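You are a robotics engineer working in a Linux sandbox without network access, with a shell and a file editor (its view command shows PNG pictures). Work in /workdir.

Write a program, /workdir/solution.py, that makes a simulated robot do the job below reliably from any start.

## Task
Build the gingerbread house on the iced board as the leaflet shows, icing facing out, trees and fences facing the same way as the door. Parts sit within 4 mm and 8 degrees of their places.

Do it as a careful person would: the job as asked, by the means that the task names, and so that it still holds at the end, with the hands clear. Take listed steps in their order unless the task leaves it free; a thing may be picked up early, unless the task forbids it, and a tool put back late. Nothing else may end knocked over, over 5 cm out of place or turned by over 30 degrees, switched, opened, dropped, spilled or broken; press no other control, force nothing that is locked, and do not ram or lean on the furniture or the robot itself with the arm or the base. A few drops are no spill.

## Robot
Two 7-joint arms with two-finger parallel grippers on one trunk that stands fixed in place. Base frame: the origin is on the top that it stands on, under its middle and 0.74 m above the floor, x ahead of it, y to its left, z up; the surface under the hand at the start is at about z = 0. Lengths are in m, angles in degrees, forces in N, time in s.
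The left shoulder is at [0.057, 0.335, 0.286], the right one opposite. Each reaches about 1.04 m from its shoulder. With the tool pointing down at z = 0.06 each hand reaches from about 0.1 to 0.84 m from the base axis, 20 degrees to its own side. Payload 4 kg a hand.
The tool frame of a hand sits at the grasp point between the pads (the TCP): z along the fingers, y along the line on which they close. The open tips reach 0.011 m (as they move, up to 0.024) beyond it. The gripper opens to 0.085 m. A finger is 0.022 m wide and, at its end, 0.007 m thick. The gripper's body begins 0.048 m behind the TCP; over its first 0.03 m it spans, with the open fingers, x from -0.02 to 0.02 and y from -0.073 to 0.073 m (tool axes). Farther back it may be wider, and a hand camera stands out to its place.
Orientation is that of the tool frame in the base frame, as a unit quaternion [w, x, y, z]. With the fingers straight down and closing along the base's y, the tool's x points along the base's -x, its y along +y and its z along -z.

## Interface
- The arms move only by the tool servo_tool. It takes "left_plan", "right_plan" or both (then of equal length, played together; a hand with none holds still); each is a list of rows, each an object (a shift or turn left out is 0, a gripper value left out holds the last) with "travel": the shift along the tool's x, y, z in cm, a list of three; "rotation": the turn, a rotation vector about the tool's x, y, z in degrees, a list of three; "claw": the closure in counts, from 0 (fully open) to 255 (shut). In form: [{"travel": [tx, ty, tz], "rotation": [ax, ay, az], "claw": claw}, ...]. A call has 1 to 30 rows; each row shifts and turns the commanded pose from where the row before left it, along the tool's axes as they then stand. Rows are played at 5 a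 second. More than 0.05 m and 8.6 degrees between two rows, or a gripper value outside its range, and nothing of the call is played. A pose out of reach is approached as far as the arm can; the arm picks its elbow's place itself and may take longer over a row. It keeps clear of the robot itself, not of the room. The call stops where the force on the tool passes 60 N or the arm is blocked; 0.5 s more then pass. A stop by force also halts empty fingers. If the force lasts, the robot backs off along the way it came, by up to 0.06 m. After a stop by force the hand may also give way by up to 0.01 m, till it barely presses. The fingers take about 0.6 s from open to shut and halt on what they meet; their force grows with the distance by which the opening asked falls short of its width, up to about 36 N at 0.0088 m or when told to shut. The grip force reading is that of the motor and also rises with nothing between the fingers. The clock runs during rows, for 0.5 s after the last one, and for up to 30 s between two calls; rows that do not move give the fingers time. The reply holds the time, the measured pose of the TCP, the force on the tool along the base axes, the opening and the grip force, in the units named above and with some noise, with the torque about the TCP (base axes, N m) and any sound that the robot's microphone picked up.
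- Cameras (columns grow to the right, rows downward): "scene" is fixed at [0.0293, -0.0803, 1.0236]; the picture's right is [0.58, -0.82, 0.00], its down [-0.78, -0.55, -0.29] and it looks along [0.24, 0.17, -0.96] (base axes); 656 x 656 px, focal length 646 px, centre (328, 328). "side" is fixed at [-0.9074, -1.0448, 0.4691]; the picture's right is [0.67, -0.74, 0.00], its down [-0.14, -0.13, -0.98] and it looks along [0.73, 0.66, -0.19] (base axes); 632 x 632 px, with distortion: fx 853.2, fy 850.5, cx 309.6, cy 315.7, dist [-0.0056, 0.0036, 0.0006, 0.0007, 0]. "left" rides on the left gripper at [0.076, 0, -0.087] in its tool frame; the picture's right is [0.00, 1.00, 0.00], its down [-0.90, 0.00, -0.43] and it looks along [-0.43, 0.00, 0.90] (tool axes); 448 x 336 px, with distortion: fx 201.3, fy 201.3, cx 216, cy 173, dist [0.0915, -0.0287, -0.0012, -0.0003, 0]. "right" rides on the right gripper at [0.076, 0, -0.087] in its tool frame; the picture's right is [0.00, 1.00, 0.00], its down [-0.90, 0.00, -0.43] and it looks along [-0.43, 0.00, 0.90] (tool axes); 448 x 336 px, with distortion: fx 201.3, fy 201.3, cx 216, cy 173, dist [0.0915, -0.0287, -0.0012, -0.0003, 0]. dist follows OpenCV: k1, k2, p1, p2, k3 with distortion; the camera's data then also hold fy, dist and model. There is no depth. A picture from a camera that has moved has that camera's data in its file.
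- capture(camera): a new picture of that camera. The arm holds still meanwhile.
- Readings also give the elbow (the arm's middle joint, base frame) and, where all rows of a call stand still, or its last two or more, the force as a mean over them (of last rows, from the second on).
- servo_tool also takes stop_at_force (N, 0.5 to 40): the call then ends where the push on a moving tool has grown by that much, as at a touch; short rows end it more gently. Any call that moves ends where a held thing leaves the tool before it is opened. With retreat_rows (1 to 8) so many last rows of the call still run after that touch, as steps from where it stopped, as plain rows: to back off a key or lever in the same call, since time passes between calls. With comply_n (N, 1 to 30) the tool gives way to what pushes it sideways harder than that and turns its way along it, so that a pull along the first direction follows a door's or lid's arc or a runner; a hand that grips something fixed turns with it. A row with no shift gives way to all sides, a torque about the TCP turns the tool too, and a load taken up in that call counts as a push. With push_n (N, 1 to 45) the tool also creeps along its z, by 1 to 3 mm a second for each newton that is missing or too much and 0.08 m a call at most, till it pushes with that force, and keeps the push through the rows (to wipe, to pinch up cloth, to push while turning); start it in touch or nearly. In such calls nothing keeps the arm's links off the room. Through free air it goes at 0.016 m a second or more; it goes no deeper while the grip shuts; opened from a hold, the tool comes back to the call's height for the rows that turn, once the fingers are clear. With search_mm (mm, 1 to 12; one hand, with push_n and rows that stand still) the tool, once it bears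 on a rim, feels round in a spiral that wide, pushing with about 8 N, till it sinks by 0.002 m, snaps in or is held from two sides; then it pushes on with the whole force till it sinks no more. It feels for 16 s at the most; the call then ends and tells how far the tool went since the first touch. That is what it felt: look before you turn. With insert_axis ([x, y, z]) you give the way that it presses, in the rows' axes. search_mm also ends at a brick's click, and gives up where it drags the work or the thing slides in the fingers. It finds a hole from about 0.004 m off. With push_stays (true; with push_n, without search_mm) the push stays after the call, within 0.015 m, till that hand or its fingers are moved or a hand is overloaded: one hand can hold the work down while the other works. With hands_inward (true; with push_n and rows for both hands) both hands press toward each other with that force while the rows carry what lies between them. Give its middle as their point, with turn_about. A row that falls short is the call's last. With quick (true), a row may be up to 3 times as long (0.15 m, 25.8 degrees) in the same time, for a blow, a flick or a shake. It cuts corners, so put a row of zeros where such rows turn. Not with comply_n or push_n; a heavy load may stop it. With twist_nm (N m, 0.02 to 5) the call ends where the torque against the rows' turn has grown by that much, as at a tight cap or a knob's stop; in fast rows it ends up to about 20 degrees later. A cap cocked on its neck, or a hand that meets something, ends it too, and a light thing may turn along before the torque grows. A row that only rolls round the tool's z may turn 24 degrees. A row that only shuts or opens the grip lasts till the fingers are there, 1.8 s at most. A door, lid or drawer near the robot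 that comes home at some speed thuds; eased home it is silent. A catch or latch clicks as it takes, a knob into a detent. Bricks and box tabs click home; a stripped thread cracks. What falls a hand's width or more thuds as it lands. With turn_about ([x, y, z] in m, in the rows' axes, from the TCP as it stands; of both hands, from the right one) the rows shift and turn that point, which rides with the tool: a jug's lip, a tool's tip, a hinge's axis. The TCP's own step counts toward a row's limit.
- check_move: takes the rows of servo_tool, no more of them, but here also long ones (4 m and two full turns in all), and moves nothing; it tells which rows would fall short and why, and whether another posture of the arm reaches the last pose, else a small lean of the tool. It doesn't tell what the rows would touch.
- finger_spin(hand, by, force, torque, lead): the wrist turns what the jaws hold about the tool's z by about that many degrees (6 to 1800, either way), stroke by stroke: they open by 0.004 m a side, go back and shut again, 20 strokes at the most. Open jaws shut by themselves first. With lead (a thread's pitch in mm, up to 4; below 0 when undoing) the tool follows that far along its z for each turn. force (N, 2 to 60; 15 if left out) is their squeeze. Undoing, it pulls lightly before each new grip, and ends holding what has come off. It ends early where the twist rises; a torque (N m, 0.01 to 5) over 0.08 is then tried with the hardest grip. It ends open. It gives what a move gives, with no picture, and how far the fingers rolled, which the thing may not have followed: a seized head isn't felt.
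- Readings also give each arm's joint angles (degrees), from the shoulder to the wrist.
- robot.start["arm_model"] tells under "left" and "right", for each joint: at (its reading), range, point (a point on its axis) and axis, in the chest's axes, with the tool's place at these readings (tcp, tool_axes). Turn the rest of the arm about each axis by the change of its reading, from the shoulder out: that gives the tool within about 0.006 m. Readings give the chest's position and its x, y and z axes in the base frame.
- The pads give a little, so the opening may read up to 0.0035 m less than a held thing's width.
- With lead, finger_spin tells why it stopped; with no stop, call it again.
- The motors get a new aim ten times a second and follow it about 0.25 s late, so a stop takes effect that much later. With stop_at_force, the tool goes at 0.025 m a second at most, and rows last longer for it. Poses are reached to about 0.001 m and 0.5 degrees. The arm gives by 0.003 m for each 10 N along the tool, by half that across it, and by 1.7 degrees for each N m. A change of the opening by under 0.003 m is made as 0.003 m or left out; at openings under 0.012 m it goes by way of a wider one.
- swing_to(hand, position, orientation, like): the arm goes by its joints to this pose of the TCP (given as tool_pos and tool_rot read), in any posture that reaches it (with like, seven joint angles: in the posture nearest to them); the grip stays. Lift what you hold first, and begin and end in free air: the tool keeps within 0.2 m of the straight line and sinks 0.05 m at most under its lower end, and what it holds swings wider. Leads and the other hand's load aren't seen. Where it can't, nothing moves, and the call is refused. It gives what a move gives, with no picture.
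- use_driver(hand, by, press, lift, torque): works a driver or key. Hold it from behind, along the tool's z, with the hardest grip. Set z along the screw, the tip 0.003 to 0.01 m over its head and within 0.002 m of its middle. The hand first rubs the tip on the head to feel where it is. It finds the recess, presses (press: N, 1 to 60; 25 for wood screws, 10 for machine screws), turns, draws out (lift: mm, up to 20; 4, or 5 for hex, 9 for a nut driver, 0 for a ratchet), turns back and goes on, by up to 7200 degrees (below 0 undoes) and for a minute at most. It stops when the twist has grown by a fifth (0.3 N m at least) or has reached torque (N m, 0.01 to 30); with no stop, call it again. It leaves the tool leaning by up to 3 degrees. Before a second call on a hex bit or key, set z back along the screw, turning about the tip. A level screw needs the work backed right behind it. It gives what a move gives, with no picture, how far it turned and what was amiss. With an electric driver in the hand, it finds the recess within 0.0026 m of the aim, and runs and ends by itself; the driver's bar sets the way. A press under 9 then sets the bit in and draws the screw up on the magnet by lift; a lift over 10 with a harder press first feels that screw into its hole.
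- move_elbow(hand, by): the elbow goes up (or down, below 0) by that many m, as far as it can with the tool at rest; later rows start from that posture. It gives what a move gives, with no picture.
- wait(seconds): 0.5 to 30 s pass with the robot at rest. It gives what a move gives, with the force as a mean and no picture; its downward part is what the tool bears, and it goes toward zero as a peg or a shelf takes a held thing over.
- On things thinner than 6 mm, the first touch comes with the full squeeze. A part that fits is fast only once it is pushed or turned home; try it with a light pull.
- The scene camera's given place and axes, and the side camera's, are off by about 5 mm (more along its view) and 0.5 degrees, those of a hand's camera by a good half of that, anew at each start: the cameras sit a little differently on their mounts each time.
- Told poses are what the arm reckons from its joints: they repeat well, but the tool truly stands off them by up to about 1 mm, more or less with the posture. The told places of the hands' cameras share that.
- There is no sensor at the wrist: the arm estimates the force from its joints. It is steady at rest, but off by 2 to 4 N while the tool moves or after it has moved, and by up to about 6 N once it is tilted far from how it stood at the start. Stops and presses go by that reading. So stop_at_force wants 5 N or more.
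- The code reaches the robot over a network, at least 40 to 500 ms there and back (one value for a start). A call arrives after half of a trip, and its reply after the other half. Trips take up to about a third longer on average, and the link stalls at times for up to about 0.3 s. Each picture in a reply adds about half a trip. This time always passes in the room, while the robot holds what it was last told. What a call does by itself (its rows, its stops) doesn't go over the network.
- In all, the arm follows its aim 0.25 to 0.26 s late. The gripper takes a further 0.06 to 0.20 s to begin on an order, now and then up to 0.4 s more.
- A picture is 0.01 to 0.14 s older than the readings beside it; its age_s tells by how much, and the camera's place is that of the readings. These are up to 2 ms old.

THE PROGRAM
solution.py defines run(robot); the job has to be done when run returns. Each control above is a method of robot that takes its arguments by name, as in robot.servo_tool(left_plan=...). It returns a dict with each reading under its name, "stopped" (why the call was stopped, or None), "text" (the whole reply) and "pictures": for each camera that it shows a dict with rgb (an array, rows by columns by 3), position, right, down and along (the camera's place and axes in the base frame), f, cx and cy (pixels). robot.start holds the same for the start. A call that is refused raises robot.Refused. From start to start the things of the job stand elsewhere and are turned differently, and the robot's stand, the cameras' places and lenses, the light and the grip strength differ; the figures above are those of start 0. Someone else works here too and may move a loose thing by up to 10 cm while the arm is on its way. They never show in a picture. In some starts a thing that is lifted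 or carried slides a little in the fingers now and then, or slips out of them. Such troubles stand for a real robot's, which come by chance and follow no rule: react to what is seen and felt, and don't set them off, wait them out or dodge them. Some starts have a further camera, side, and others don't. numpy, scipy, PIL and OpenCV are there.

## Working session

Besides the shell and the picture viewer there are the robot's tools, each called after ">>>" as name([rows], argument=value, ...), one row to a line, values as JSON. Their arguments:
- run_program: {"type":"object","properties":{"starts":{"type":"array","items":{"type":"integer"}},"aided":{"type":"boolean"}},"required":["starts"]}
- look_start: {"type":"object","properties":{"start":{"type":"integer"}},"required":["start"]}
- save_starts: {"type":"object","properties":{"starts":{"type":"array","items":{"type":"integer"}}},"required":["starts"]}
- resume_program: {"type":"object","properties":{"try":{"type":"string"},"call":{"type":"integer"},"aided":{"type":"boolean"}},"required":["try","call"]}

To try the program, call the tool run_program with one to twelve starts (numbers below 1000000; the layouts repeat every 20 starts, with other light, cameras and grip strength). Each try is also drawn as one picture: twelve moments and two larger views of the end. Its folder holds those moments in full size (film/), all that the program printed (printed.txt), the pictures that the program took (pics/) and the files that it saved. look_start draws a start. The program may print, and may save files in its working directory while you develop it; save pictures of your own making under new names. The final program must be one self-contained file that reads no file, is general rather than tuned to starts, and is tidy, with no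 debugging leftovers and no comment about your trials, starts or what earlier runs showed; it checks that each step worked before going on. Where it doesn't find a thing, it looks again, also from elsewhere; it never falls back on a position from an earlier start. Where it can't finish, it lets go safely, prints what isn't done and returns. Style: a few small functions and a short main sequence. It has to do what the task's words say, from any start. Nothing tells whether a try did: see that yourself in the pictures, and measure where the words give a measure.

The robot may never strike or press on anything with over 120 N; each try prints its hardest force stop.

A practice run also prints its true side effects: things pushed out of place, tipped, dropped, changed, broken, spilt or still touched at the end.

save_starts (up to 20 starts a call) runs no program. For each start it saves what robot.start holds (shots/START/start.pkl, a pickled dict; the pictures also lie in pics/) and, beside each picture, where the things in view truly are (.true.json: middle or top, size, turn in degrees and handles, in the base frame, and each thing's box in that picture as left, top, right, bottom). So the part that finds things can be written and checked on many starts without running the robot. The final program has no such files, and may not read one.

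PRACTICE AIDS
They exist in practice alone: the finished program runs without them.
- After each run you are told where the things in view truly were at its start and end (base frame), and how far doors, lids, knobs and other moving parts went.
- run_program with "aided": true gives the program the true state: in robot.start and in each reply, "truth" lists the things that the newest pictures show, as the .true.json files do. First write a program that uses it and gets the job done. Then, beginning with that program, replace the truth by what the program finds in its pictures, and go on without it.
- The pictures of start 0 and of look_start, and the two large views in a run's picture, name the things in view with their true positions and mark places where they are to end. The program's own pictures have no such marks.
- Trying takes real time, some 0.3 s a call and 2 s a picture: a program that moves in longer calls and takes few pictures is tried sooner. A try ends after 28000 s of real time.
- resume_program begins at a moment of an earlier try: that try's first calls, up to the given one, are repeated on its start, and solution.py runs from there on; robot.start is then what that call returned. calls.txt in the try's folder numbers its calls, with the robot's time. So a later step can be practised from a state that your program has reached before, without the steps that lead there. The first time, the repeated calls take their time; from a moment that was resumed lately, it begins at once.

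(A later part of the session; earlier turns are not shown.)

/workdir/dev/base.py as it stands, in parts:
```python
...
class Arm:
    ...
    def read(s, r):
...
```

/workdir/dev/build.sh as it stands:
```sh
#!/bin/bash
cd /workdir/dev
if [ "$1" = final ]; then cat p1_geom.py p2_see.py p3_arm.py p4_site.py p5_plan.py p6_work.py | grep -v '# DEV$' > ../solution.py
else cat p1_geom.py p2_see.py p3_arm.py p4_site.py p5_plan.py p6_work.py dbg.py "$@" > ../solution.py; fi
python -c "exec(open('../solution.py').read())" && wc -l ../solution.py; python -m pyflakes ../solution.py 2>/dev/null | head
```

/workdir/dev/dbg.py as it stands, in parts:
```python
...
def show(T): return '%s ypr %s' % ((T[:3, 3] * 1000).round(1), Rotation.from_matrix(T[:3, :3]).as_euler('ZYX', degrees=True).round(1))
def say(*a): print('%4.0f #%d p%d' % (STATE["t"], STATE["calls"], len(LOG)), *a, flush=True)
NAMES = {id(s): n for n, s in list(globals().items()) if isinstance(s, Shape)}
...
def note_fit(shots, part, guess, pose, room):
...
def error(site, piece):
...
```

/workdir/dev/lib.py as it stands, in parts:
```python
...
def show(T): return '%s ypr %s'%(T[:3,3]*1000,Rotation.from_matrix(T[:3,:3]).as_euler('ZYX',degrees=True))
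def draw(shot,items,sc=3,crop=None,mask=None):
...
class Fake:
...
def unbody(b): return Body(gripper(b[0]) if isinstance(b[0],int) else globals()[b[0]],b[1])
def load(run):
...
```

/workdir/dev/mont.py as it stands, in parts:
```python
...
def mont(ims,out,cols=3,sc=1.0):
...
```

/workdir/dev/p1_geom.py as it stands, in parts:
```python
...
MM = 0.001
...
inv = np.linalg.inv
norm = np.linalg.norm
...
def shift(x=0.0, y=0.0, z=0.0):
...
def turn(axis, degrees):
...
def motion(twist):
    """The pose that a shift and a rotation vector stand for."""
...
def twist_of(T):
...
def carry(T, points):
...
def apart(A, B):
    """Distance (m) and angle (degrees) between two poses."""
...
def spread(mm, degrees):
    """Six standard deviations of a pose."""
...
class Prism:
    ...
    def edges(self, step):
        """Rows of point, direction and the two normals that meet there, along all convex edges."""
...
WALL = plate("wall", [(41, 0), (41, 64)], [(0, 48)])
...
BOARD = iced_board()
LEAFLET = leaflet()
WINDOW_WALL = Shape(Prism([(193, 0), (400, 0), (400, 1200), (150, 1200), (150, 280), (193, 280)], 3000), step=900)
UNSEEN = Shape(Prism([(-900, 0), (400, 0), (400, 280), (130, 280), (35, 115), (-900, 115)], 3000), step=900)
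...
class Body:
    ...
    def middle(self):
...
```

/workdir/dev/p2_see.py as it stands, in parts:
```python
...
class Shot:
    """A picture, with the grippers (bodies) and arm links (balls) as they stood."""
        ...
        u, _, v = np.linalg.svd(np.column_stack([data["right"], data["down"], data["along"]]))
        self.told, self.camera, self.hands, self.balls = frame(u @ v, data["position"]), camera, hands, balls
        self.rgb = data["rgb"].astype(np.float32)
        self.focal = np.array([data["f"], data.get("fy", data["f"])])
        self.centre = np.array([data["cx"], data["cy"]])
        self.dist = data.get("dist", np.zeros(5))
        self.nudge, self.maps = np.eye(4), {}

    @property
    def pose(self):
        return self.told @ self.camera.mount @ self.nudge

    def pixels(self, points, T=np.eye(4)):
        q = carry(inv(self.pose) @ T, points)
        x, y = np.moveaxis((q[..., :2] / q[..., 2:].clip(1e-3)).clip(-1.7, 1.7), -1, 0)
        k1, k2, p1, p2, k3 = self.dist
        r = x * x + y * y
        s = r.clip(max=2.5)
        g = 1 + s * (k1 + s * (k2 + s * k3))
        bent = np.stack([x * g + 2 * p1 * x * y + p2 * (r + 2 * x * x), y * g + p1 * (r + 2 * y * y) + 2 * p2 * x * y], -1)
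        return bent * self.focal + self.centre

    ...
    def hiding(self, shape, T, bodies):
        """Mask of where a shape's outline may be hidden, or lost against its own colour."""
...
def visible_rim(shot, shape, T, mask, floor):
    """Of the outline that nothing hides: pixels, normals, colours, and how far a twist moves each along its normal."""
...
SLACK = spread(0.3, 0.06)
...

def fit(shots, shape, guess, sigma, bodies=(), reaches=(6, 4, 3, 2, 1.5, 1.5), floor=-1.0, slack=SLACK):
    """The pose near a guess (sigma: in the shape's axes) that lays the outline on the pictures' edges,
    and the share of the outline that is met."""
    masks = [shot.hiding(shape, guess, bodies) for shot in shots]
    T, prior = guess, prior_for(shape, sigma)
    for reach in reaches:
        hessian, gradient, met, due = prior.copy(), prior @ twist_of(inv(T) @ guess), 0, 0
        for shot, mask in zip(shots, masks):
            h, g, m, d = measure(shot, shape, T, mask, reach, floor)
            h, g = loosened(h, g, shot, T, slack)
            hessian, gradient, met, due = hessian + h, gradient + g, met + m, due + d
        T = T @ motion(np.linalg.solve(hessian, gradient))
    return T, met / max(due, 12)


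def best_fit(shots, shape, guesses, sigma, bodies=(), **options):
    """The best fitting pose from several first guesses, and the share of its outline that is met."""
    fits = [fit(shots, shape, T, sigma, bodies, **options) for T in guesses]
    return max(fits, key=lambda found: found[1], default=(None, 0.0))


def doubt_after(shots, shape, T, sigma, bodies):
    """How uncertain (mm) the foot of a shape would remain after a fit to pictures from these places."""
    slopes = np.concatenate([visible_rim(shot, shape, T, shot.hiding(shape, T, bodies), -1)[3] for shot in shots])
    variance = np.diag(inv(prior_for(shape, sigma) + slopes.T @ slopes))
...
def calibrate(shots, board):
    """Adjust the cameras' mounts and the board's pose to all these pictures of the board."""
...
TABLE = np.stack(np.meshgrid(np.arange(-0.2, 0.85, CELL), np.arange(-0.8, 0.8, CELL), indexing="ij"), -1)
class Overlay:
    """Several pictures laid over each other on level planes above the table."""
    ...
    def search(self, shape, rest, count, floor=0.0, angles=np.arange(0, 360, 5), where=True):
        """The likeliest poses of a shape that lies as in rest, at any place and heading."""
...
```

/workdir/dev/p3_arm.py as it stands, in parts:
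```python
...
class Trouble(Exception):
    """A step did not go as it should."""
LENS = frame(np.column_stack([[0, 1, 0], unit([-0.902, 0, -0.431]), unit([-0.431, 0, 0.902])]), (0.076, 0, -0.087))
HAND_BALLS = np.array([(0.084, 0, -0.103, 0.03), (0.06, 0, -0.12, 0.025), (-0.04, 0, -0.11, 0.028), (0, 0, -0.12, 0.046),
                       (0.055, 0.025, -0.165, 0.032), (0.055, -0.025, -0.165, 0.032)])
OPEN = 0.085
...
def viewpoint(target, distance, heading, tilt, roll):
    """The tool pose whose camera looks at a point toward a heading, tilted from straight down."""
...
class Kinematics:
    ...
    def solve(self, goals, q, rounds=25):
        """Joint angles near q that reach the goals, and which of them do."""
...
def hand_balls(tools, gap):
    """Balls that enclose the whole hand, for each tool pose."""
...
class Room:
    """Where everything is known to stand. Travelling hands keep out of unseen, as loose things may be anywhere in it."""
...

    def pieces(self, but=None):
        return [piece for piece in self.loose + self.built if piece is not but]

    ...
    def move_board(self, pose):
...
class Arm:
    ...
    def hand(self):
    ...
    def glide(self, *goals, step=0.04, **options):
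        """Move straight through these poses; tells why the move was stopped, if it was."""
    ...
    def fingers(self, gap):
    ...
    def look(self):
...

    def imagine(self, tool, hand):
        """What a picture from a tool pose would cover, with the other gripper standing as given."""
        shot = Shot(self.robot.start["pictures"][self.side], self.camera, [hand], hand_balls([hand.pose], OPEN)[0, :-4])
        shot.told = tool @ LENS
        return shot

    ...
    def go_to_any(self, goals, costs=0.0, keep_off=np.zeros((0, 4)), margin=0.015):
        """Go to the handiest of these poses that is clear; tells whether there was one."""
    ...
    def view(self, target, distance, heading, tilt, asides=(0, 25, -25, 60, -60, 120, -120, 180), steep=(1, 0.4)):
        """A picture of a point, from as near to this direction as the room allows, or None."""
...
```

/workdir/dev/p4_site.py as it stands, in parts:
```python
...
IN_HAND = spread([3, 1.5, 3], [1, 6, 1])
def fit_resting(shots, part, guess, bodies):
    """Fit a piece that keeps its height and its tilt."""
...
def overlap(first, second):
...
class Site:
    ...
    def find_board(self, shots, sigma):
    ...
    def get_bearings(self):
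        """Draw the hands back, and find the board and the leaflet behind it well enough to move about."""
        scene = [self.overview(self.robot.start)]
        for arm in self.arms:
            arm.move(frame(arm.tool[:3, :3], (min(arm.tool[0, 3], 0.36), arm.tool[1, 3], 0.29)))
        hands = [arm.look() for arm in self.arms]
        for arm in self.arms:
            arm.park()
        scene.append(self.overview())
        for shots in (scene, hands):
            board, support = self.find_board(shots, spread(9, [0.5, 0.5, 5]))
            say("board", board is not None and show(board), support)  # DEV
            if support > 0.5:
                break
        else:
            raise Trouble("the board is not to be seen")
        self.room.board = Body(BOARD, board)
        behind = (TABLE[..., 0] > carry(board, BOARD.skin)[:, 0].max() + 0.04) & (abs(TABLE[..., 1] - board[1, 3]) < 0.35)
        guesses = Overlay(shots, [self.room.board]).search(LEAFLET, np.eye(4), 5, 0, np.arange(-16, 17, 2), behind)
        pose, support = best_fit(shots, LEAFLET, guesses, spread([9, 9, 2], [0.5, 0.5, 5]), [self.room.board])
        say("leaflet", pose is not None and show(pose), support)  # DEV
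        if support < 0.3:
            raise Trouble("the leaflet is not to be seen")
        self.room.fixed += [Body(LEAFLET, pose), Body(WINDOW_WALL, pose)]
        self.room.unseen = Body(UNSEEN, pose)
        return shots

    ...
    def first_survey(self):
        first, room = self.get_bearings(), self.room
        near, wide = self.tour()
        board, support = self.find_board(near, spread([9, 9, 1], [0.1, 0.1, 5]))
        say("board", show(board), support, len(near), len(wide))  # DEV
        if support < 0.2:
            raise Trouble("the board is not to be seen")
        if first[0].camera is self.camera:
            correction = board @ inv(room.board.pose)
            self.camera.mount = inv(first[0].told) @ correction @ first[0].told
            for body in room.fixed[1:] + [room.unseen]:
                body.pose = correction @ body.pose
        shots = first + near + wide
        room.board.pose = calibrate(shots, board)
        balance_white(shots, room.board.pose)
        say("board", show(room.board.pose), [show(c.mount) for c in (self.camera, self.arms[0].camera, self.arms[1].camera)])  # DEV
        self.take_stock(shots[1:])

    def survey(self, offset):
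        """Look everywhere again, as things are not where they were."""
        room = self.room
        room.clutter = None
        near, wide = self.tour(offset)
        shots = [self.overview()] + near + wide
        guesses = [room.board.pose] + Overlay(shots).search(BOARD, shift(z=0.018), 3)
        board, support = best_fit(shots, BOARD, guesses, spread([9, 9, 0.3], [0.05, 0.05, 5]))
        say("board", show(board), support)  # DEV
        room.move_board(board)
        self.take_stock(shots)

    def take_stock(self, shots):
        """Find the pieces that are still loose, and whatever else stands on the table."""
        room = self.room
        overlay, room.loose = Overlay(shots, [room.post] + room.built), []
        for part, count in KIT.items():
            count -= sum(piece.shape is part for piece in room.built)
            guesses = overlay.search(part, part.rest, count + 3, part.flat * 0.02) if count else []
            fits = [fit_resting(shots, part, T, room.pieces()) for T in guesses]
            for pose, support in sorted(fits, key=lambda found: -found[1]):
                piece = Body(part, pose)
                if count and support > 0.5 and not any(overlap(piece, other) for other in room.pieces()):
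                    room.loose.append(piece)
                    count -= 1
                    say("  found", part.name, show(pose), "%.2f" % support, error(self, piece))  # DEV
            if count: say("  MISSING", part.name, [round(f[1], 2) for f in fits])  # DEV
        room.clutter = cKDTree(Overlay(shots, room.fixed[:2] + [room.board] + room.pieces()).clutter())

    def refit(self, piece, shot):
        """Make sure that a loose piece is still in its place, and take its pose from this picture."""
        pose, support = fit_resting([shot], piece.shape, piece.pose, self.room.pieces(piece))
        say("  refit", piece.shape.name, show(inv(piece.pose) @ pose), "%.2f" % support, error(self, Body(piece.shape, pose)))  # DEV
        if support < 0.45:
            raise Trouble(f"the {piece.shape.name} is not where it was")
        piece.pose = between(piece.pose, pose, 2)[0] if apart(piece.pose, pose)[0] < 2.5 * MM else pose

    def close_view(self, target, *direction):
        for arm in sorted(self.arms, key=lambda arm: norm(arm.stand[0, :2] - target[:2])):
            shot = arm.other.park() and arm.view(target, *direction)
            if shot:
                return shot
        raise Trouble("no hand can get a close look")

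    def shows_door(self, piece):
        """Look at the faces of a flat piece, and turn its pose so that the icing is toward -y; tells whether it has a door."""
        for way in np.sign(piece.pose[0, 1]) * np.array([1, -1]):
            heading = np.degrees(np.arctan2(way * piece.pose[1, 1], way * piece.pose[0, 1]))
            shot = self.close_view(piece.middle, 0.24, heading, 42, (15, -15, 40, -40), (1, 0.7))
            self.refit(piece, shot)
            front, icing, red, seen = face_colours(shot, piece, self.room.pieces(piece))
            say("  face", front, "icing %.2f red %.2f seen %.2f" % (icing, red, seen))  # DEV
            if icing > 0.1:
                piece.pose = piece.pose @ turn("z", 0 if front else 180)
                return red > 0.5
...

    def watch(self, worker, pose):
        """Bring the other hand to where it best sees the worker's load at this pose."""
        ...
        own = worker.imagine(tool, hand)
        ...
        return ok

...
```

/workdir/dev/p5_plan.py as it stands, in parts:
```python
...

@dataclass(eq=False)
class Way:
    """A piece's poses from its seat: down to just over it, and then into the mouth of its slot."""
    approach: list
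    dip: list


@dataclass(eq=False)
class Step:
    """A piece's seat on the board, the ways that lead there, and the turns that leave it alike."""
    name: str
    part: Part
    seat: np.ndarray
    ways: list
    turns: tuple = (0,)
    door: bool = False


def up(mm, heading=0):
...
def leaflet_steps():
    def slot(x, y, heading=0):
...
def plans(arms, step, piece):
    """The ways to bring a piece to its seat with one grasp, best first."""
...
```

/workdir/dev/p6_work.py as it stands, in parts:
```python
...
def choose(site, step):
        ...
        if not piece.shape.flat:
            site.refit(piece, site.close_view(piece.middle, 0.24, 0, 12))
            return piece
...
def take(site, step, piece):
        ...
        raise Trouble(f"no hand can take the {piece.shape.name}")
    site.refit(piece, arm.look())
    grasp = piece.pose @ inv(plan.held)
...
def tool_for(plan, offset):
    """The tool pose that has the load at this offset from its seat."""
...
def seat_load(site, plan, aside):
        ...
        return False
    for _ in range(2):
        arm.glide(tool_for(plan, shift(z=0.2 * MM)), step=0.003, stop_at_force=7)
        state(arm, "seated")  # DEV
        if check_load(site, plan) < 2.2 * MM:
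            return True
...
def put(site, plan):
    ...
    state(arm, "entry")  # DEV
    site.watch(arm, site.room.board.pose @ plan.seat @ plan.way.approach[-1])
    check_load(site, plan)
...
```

View /workdir/v/a.png

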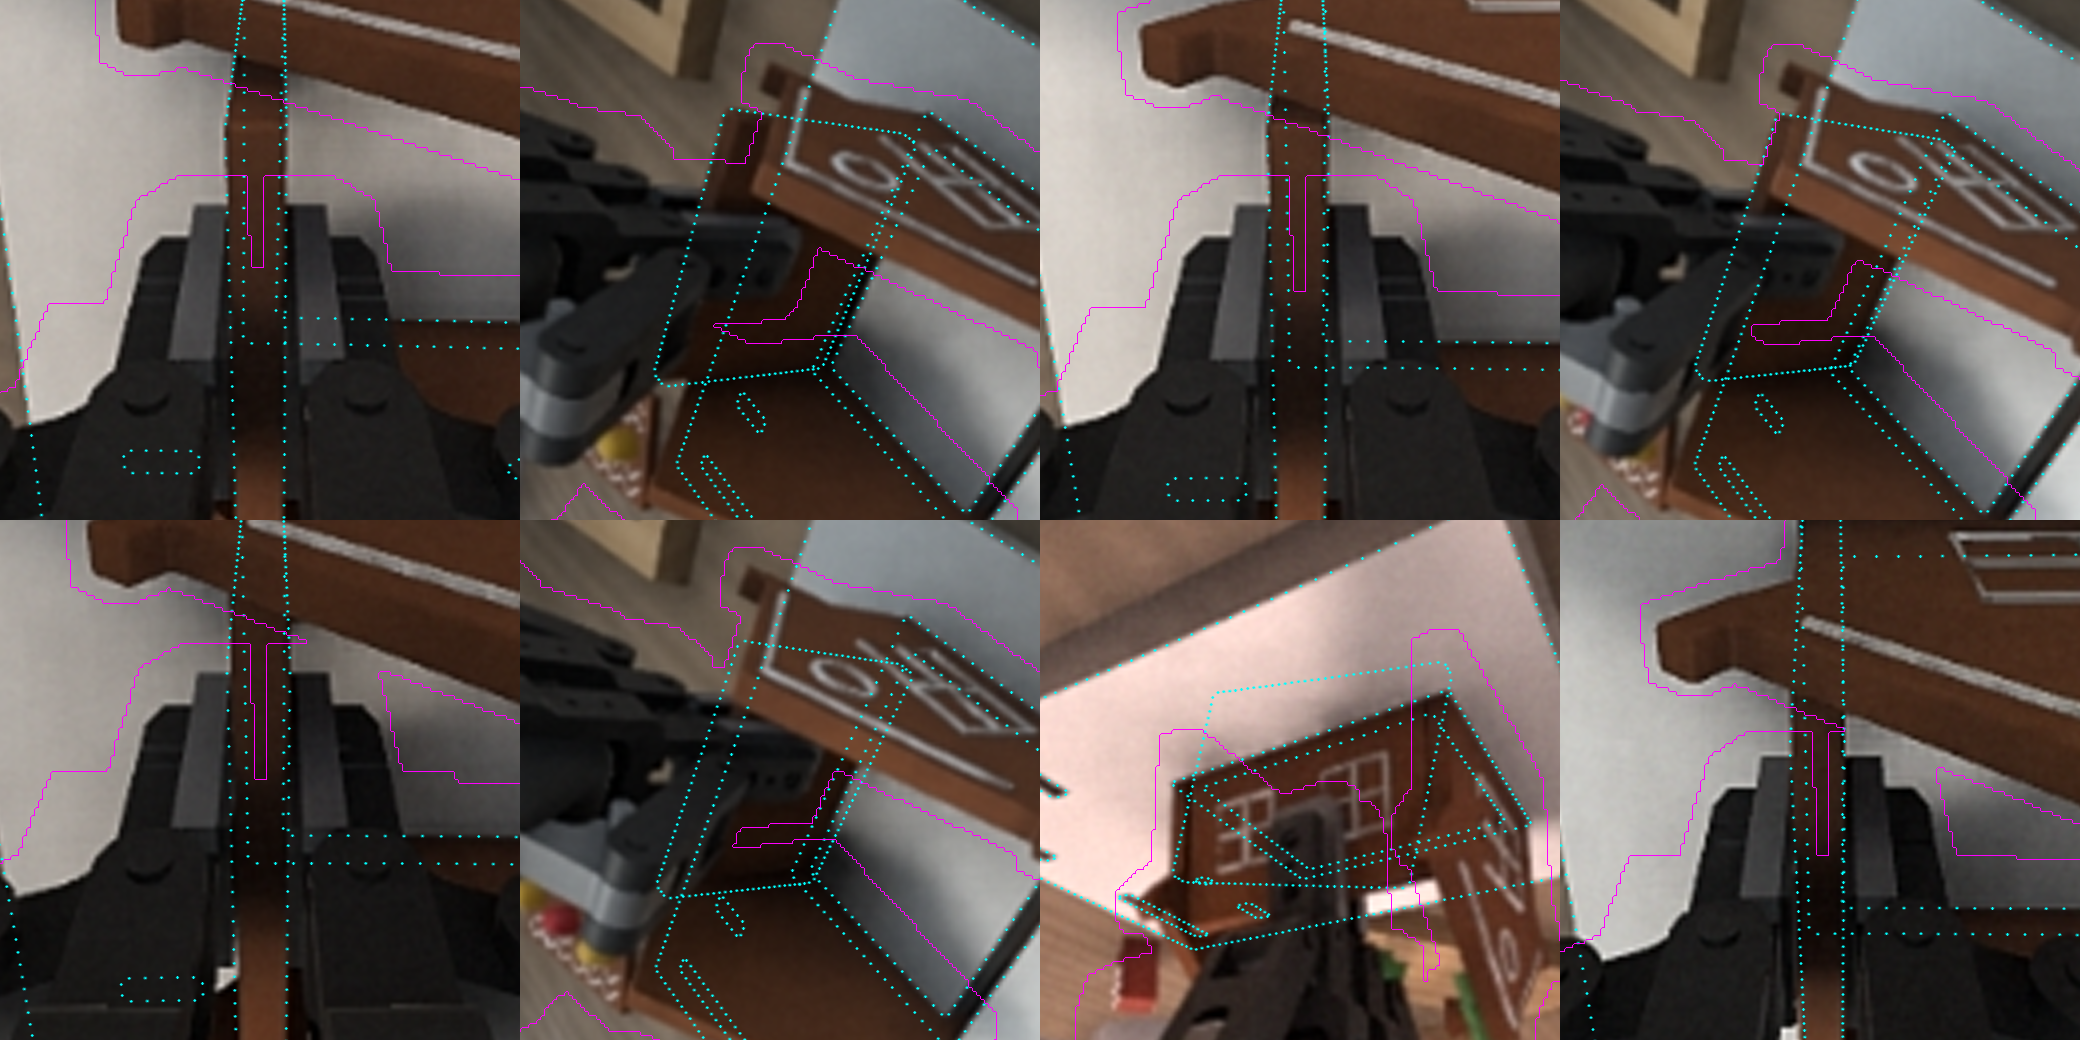

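```bash
cd /workdir/dev; cat > vr.py <<'EOF'
exec(open('/workdir/dev/lib.py').read())
ims=[]
for a in sys.argv[2:]:
    run,ps=a.split(':'); D,S=load(run); part=globals()[sys.argv[1]]
    for p in ps.split(','):
        s=S[int(p)-1]; c=s.pose
        piece=min([b for b in s.room if b.shape is part],key=lambda b: norm(s.pixels(b.middle)-s.centre))
        others=[b for b in s.room if b is not piece]
        T,sup=fit_resting([s],part,piece.pose,others)[:2]
        print(run,p,show(inv(piece.pose)@T),sup)
        ims+=[draw(s,[(part,piece.pose)],4,260,s.hiding(part,piece.pose,others)),draw(s,[(part,T)],4,260)]
mont(ims,'/workdir/v/a.png',4 if len(ims)>4 else 2,1 if len(ims)>4 else 1.3)
EOF
python vr.py WALL 012_start0:47,48 012_start5:47,48
```

```text
012_start0 47 [-0.57  2.26 -0.02] ypr [ 4.31  0.01 -0.01] 0.8227848101265823
012_start0 48 [-6.03 -2.37  0.08] ypr [-1.9  -0.01  0.02] 0.8073394495412844
012_start5 47 [-1.22  3.75  0.01] ypr [ 2.05 -0.02 -0.  ] 0.9620253164556962
012_start5 48 [-3.48 -3.32  0.16] ypr [-2.54 -0.    0.02] 0.6880733944954128
```

View /workdir/v/a.png

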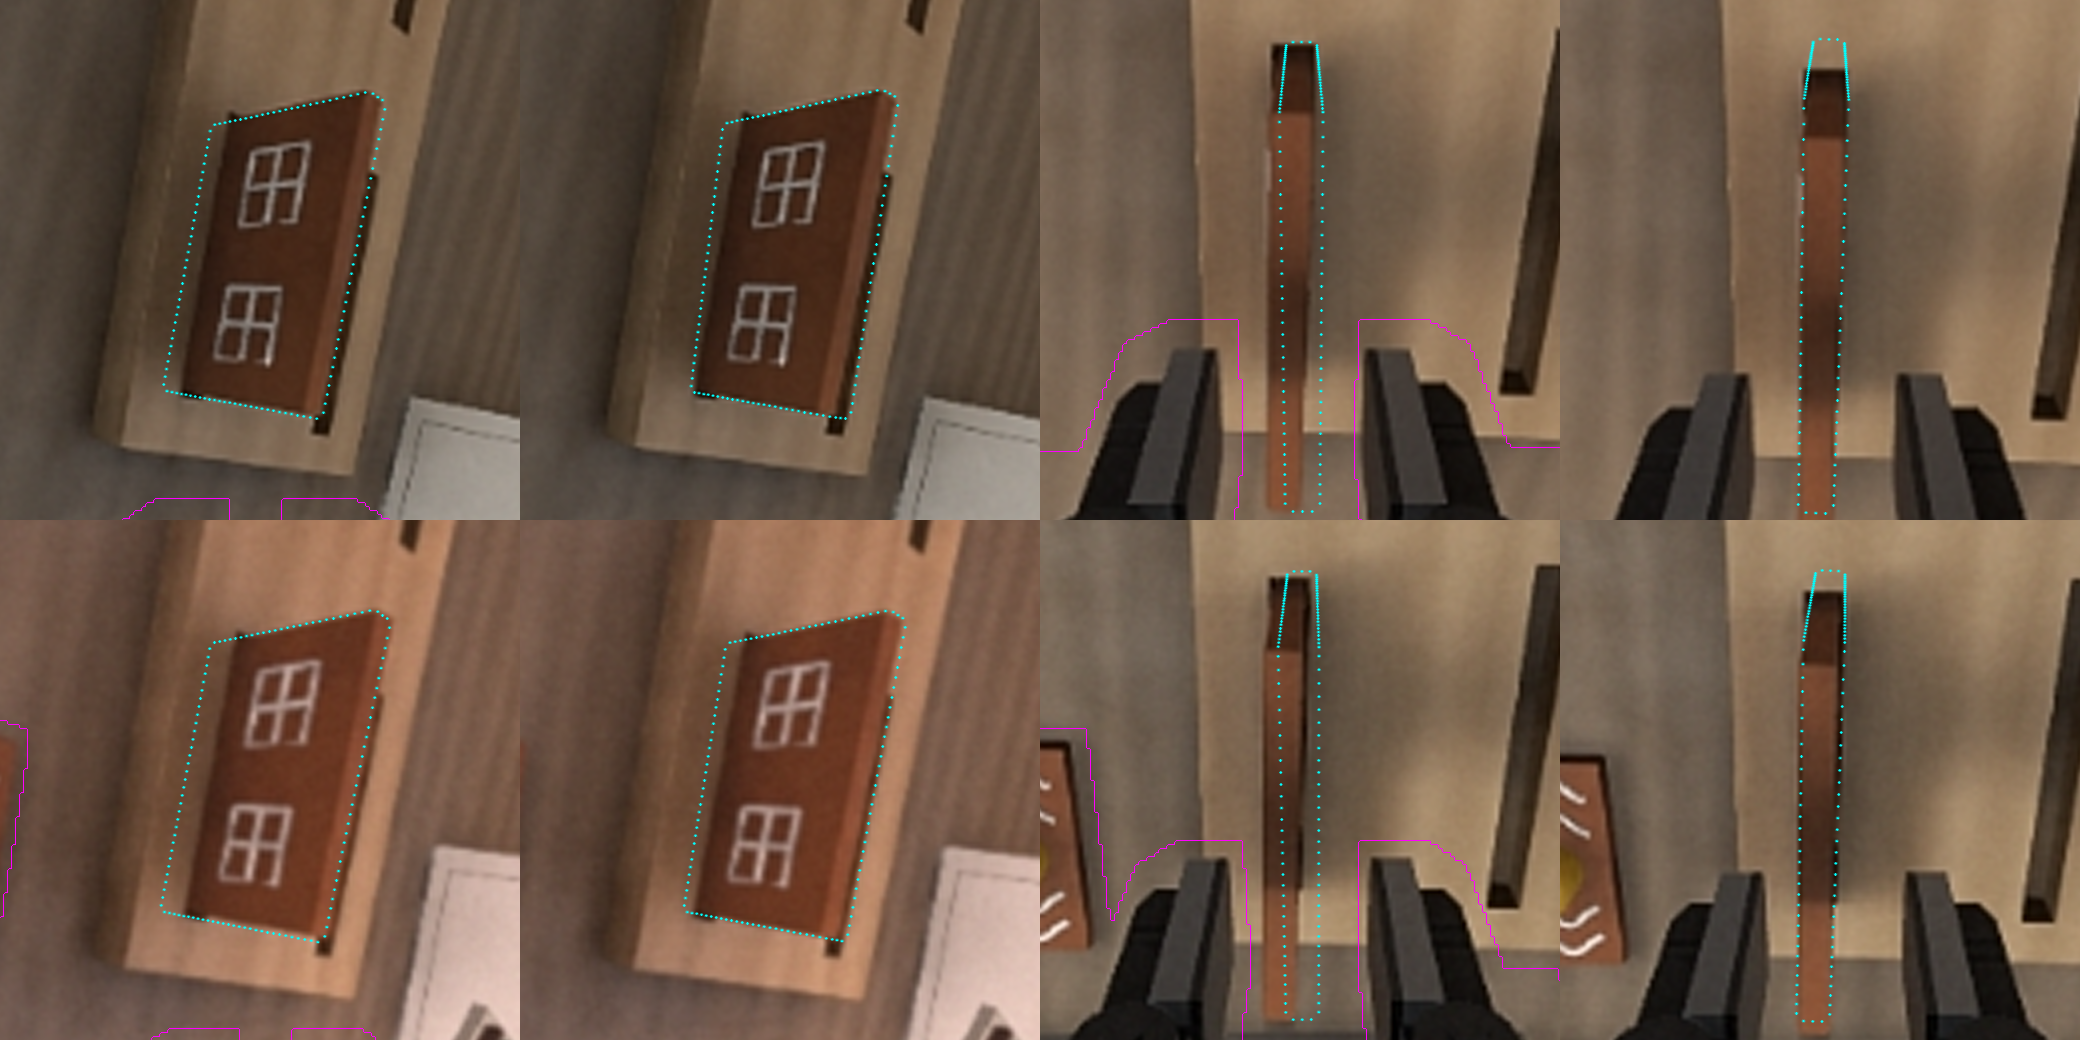

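```bash
cd /workdir/dev; python - <<'EOF'
import re
def sub(f,a,b,n=1):
    s=open(f).read(); assert s.count(a)>=1,(f,a); open(f,'w').write(s.replace(a,b) if n==0 else s.replace(a,b,n))
sub('p2_see.py','''def fit(shots, shape, guess, sigma, bodies=(), reaches=(6, 4, 3, 2, 1.5, 1.5), floor=-1.0, slack=SLACK):
    """The pose near a guess (sigma: in the shape's axes) that lays the outline on the pictures' edges,
    and the share of the outline that is met."""''','''@dataclass
class Match:
    """A fitted pose, with the numbers of outline points that meet an edge and that are in view."""
    pose: np.ndarray = None
    met: int = 0
    due: int = 0

    @property
    def share(self):
        return self.met / max(self.due, 12)

    @property
    def evidence(self):
        return self.met - 0.5 * (self.due - self.met)


def fit(shots, shape, guess, sigma, bodies=(), reaches=(6, 4, 3, 2, 1.5, 1.5), floor=-1.0, slack=SLACK):
    """The pose near a guess (sigma: in the shape's axes) that lays the outline on the pictures' edges."""''')
sub('p2_see.py','''    return T, met / max(due, 12)
''','''    return Match(T, met, due)
''')
sub('p2_see.py','''    """The best fitting pose from several first guesses, and the share of its outline that is met."""
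    fits = [fit(shots, shape, T, sigma, bodies, **options) for T in guesses]
    return max(fits, key=lambda found: found[1], default=(None, 0.0))


def doubt_after(shots, shape, T, sigma, bodies):
    """How uncertain (mm) the foot of a shape would remain after a fit to pictures from these places."""
    slopes = np.concatenate([visible_rim(shot, shape, T, shot.hiding(shape, T, bodies), -1)[3] for shot in shots])''','''    """The best match from several first guesses."""
    fits = [fit(shots, shape, T, sigma, bodies, **options) for T in guesses]
    return max(fits, key=lambda found: found.evidence, default=Match())


def doubt_after(shots, shape, T, sigma, bodies, floor):
    """How uncertain (mm) the foot of a shape would remain after a fit to pictures from these places."""
    slopes = np.concatenate([visible_rim(shot, shape, T, shot.hiding(shape, T, bodies), floor)[3] for shot in shots])''')
f='p4_site.py'
sub(f,'''            board, support = self.find_board(shots, spread(9, [0.5, 0.5, 5]))
            say("board", board is not None and show(board), support)  # DEV
            if support > 0.5:
                break
        else:
            raise Trouble("the board is not to be seen")
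        self.room.board = Body(BOARD, board)
        behind = (TABLE[..., 0] > carry(board, BOARD.skin)[:, 0].max() + 0.04) & (abs(TABLE[..., 1] - board[1, 3]) < 0.35)
        guesses = Overlay(shots, [self.room.board]).search(LEAFLET, np.eye(4), 5, 0, np.arange(-16, 17, 2), behind)
        pose, support = best_fit(shots, LEAFLET, guesses, spread([9, 9, 2], [0.5, 0.5, 5]), [self.room.board])
        say("leaflet", pose is not None and show(pose), support)  # DEV
        if support < 0.3:
            raise Trouble("the leaflet is not to be seen")
        self.room.fixed += [Body(LEAFLET, pose), Body(WINDOW_WALL, pose)]
        self.room.unseen = Body(UNSEEN, pose)
''','''            found = self.find_board(shots, spread(9, [0.5, 0.5, 5]))
            say("board", found)  # DEV
            if found.share > 0.5:
                break
        else:
            raise Trouble("the board is not to be seen")
        board = self.room.board = Body(BOARD, found.pose)
        behind = (TABLE[..., 0] > carry(board.pose, BOARD.skin)[:, 0].max() + 0.04) & (abs(TABLE[..., 1] - board.middle[1]) < 0.35)
        guesses = Overlay(shots, [board]).search(LEAFLET, np.eye(4), 5, 0, np.arange(-16, 17, 2), behind)
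        found = best_fit(shots, LEAFLET, guesses, spread([9, 9, 2], [0.5, 0.5, 5]), [board])
        say("leaflet", found)  # DEV
        if found.share < 0.3:
            raise Trouble("the leaflet is not to be seen")
        self.room.fixed += [Body(LEAFLET, found.pose), Body(WINDOW_WALL, found.pose)]
        self.room.unseen = Body(UNSEEN, found.pose)
''')
sub(f,'''        board, support = self.find_board(near, spread([9, 9, 1], [0.1, 0.1, 5]))
        say("board", show(board), support, len(near), len(wide))  # DEV
        if support < 0.2:
            raise Trouble("the board is not to be seen")
        if first[0].camera is self.camera:
            correction = board @ inv(room.board.pose)''','''        found = self.find_board(near, spread([9, 9, 1], [0.1, 0.1, 5]))
        say("board", found, len(near), len(wide))  # DEV
        if found.share < 0.2:
            raise Trouble("the board is not to be seen")
        if first[0].camera is self.camera:
            correction = found.pose @ inv(room.board.pose)''')
sub(f,"calibrate(shots, board)","calibrate(shots, found.pose)")
sub(f,'''        board, support = best_fit(shots, BOARD, guesses, spread([9, 9, 0.3], [0.05, 0.05, 5]))
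        say("board", show(board), support)  # DEV
        room.move_board(board)
''','''        found = best_fit(shots, BOARD, guesses, spread([9, 9, 0.3], [0.05, 0.05, 5]))
        say("board", found)  # DEV
        room.move_board(found.pose)
''')
sub(f,'''            for pose, support in sorted(fits, key=lambda found: -found[1]):
                piece = Body(part, pose)
                if count and support > 0.5 and not any(overlap(piece, other) for other in room.pieces()):
                    room.loose.append(piece)
                    count -= 1
                    say("  found", part.name, show(pose), "%.2f" % support, error(self, piece))  # DEV
            if count: say("  MISSING", part.name, [round(f[1], 2) for f in fits])  # DEV''','''            for found in sorted(fits, key=lambda found: -found.share):
                piece = Body(part, found.pose)
                if count and found.share > 0.5 and not any(overlap(piece, other) for other in room.pieces()):
                    room.loose.append(piece)
                    count -= 1
                    say("  found", part.name, found, error(self, piece))  # DEV
            if count: say("  MISSING", part.name, [round(f.share, 2) for f in fits])  # DEV''')
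s=open(f).read()
a=s.index('    def refit('); b=s.index('    def close_view(')
s=s[:a]+'''    def refit(self, piece, shot, trust):
        """Make sure that a loose piece is still in its place, and correct its pose by this picture as far as trusted."""
        found = fit_resting([shot], piece.shape, piece.pose, self.room.pieces(piece))
        distance, angle = apart(piece.pose @ shift(*piece.shape.middle), found.pose @ shift(*piece.shape.middle))
        say("  refit", piece.shape.name, show(inv(piece.pose) @ found.pose), "%d/%d" % (found.met, found.due), error(self, Body(piece.shape, found.pose)))  # DEV
        if found.share < 0.45 or distance > 9 * MM or angle > 12:
            raise Trouble(f"the {piece.shape.name} is not where it was")
        piece.pose = piece.pose @ motion(twist_of(inv(piece.pose) @ found.pose) * trust)

'''+s[b:]
s=s.replace("self.refit(piece, shot)\n","self.refit(piece, shot, [0.5, 0, 0, 0, 0, 0])\n")
a=s.index('    def watch(')
s=s[:a]+'''    def watch(self, worker, poses):
        """Bring the other hand to where it best sees the worker's load at these poses."""
        watcher, part, room = worker.other, worker.load.shape, self.room
        tools, target = np.array(poses) @ inv(worker.load.pose), carry(poses[0], part.middle * [1, 1, 0.5])
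        hands = [Body(worker.hand().shape, tool) for tool in tools]
        own = [worker.imagine(hand.pose, hand, HAND_BALLS[:0]) for hand in hands]
        goals, costs = [], []
        for heading in range(0, 360, 15):
            for distance, tilt in ((0.21, 62), (0.26, 62), (0.26, 48), (0.32, 55)):
                rolls = [viewpoint(target, distance, heading, tilt, roll) for roll in (0, 90, 180, 270)]
                views = [[shot, watcher.imagine(rolls[0], hand, HAND_BALLS)] for shot, hand in zip(own, hands)]
                doubts = [doubt_after(shots, part, T, IN_HAND, room.pieces(), room.icing) for shots, T in zip(views, poses)]
                goals, costs = goals + rolls, costs + [4 * sum(doubts)] * len(rolls)
        q = worker.kin.solve(tools, [worker.q] * len(tools))[0]
        watcher.fingers(OPEN)
        watcher.go_to_any(goals, np.array(costs), np.concatenate([worker.kin.balls(q), hand_balls(tools, worker.gap)], 1).reshape(-1, 4))
        say("  watch doubt", np.array([doubt_after([o, watcher.imagine(watcher.tool, h, HAND_BALLS)], part, T, IN_HAND, room.pieces(), room.icing) for o, h, T in zip(own, hands, poses)]), "best sum %.2f" % (min(costs) / 4), (watcher.tool @ LENS)[:3, 3] - target)  # DEV

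    def look_at_board(self, bodies):
        """Pictures by both hands, trued up against the board."""
        room, shots = self.room, [arm.look() for arm in self.arms]
        found = fit(shots, BOARD, room.board.pose, spread([4, 4, 0.2], [0.03, 0.03, 2]), bodies, slack=spread(1, 0.2))
        if found.share < 0.6 or apart(room.board.pose, found.pose)[0] > 0.002: say("  board", show(inv(room.board.pose) @ found.pose), "%.2f" % found.share)  # DEV
        if found.share < 0.4:
            raise Trouble("the board is not where it was")
        room.move_board(found.pose)
        for shot in shots:
            seen = fit([shot], BOARD, found.pose, spread(1, 0.25), bodies, (3, 2, 1.5, 1.5), slack=np.zeros(6))
            shot.nudge = inv(shot.pose) @ found.pose @ inv(seen.pose) @ shot.pose
        return shots

    def regard(self, part, guess, sigma=IN_HAND):
        """The pose of a piece on or over the board, measured against the board."""
        room = self.room
        shots = self.look_at_board(room.pieces() + [Body(part, guess)])
        found = fit(shots, part, guess, sigma, room.pieces(), floor=room.icing)
        if found.met < 0.7 * found.due - 3:
            slid = [guess @ shift(*part.middle) @ shift(x, 0, z) @ turn("y", a) @ shift(*-part.middle)
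                    for x in (0, -0.007, 0.007) for z in (0, -0.007, 0.006, 0.012) for a in (0, -14, 14)]
            other = best_fit(shots, part, slid, sigma, room.pieces(), floor=room.icing)
            say("  slid?", "%d/%d" % (found.met, found.due), "%d/%d" % (other.met, other.due), show(inv(guess) @ other.pose))  # DEV
            if other.share > 0.65 and other.evidence > found.evidence + 12:
                found = other
        note_fit(shots, part, guess, found.pose, room)  # DEV
        say("  regard", part.name, show(inv(guess) @ found.pose), "%d/%d" % (found.met, found.due), error(self, Body(part, found.pose)))  # DEV
        if found.met < 0.4 * found.due - 6:
            raise Trouble(f"the {part.name} is not to be seen where it should be")
        return found.pose
'''
open(f,'w').write(s)
f='p3_arm.py'
sub(f,'''    def imagine(self, tool, hand):
        """What a picture from a tool pose would cover, with the other gripper standing as given."""
        shot = Shot(self.robot.start["pictures"][self.side], self.camera, [hand], hand_balls([hand.pose], OPEN)[0, :-4])''','''    def imagine(self, tool, hand, balls):
        """What a picture from a tool pose would cover, with a gripper and these balls on it standing as given."""
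        balls = np.c_[carry(hand.pose, balls[:, :3]), balls[:, 3]]
        shot = Shot(self.robot.start["pictures"][self.side], self.camera, [hand], balls)''')
sub(f,'''    def pieces(self, but=None):''','''    @property
    def icing(self):
        """The height under which a piece on the board can't be told from its slot."""
        return self.board.pose[2, 3] + 2 * MM

    def pieces(self, but=None):''')
f='p6_work.py'
sub(f,"site.refit(piece, site.close_view(piece.middle, 0.24, 0, 12))","site.refit(piece, site.close_view(piece.middle, 0.24, 0, 12), 0.5)")
sub(f,"site.refit(piece, arm.look())","site.refit(piece, arm.look(), [0, 1, 0, 0, 0, 1] if piece.shape.flat else 0.8)")
sub(f,'''    for _ in range(2):
        arm.glide(tool_for(plan, shift(z=0.2 * MM)), step=0.003, stop_at_force=7)
''','''    for _ in range(2):
        rest = (tool_for(plan, shift(z=0.2 * MM)) - arm.tool) @ arm.load.pose[:, 3]
        arm.glide(shift(z=rest[2]) @ arm.aim, step=0.003, stop_at_force=7)
''')
sub(f,"site.watch(arm, site.room.board.pose @ plan.seat @ plan.way.approach[-1])","site.watch(arm, [site.room.board.pose @ plan.seat @ T for T in (plan.way.approach[-1], np.eye(4))])")
sub('dbg.py','def say(','Match.__repr__ = lambda m: "%s %d/%d" % (m.pose is not None and show(m.pose), m.met, m.due)\ndef say(')
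EOF
./build.sh; cat t9.py; sed -i 's/T,sup=fit_resting(\[s\],part,piece.pose,others)\[:2\]/m=fit_resting([s],part,piece.pose,others); T,sup=m.pose,m.share/' vr.py
```

```text
1569 ../solution.py
exec(open('lib.py').read())
for i in map(int,sys.argv[1:]):
    room,arms=truth_room(i); out='%2d'%i; t0=time.time()
    for step in leaflet_steps():
        cands=[p for p in room.loose if p.shape is step.part and p.door==step.door]
        res=[(next(plans(arms,step,p),None),p) for p in cands]
        best=min(res,key=lambda r:r[0].cost if r[0] else 99)
        o=' %s:'%step.part.name[:2]
        o+='/'.join('%s%.1f'%(r.arm.side[0],r.cost) if r else 'XX' for r,_ in res)
        piece=best[1]
        if not best[0]:
            t=time.time(); d=detour(arms,step,piece); o+='(%s %.0fs)'%(d and (room.board.pose@d.seat)[:2,3],time.time()-t)
        room.loose.remove(piece)
        piece.pose=room.board.pose@step.seat; room.built.append(piece); out+=o
    print(out,'%.0fs'%(time.time()-t0),flush=True)
```

```bash
cd /workdir/dev; python - <<'EOF'
def sub(f,a,b,n=1):
    s=open(f).read(); assert s.count(a)>=1,(f,a); open(f,'w').write(s.replace(a,b,n))
sub('p6_work.py','''        rest = (tool_for(plan, shift(z=0.2 * MM)) - arm.tool) @ arm.load.pose[:, 3]
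        arm.glide(shift(z=rest[2]) @ arm.aim, step=0.003, stop_at_force=7)
''','''        seat = site.room.board.pose @ plan.seat
        height = (inv(seat) @ arm.tool @ arm.load.pose)[2, 3]
        arm.glide(shift(*(0.2 * MM - height) * seat[:3, 2]) @ arm.aim, step=0.003, stop_at_force=7)
''')
EOF
./build.sh
cat >> lib.py <<'EOF'
def log_room(run,p):
    D,S=load(run); i=int(run.split('start')[1]); room=Room(); rb=Fake(i%20); arms=[Arm(rb,s,room) for s in ('left','right')]; arms[0].other,arms[1].other=arms[::-1]
    room.fixed=[unbody(b) for b in D['fixed']]; room.post=room.fixed[0]; room.unseen=Body(UNSEEN,room.fixed[1].pose); room.board=Body(BOARD,D['board']); room.clutter=cKDTree(D['clutter'])
    for b in S[p-1].room: (room.built if abs(carry(inv(room.board.pose),b.middle)[:2]).max()<.1 else room.loose).append(b)
    return room,arms,D,S
EOF
cat > t12.py <<'EOF'
exec(open('lib.py').read())
room,arms,D,S=log_room('012_start5',48)
step=leaflet_steps()[2]
print(show(room.board.pose))
for p in room.loose:
    if p.shape is WALL:
        print(show(p.pose))
        for a in arms:
            for pl in islice(plans([a],step,p),3): print(a.side,round(pl.cost,1),show(pl.held),pl.q_pick.round(),pl.q_entry.round())
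EOF
python t12.py
```

```text
1570 ../solution.py
[364.61 -29.74  17.53] ypr [-89.99  -0.03   0.01]
[406.15 177.73   5.4 ] ypr [-89.98  -0.01   0.06]
left 6.6 [-0.    0.   60.93] ypr [180.   0. 180.] [  24.   26.   -0.  116.    0.   39. -114.] [ 48.  30.   8.  96.  -5.  53. -64.]
left 6.6 [-0.    0.   60.93] ypr [180.   0. 180.] [  24.   26.   -0.  116.    0.   39. -114.] [ 38.  31.  -7.  96.   5.  53. -22.]
left 6.6 [ 0.    0.   60.93] ypr [  0.   0. 180.] [ 24.  26.  -0. 116.   0.  39.  66.] [ 48.  30.   8.  96.  -5.  53. 116.]
right 6.6 [-0.    0.   60.93] ypr [180.   0. 180.] [56. 51.  1. 63. -1. 66. 35.] [ 40.  33.  -7.  93.   5.  55. -24.]
right 6.6 [-0.    0.   60.93] ypr [180.   0. 180.] [56. 51.  1. 63. -1. 66. 35.] [ 50.  32.   8.  93.  -5.  55. -66.]
right 7.0 [ 6.68  0.   60.47] ypr [-180.   -8. -180.] [59. 57.  3. 51.  2. 79. 32.] [ 39.  38.  -7.  84.   2.  66. -21.]
[406.61 315.69   5.81] ypr [-92.58  -0.05   0.02]
left 1.5 [ 0.   -0.   60.93] ypr [-180.    0. -180.] [ -11.   24.  -18.  121.   12.   37. -102.] [ 48.  30.   8.  96.  -5.  53. -64.]
left 1.5 [ 0.   -0.   60.93] ypr [-180.    0. -180.] [ -11.   24.  -18.  121.   12.   37. -102.] [ 38.  31.  -7.  96.   5.  53. -22.]
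left 1.5 [ 0.    0.   60.93] ypr [  0.   0. 180.] [-11.  24. -18. 121.  12.  37.  78.] [ 48.  30.   8.  96.  -5.  53. 116.]
right 2.8 [-6.68  0.   60.47] ypr [-180.    8. -180.] [60. 65.  0. 33. -4. 75. 28.] [ 43.  28.  -6. 101.   9.  44. -29.]
right 2.8 [-6.68  0.   60.47] ypr [-180.    8. -180.] [60. 65.  0. 33. -4. 75. 28.] [ 59.  31.  12.  96.   2.  51. -74.]
right 4.0 [-13.23   0.    59.07] ypr [-180.   16. -180.] [57. 58. -2. 51. -7. 58. 32.] [ 46.  25.  -4. 110.  16.  32. -38.]
```

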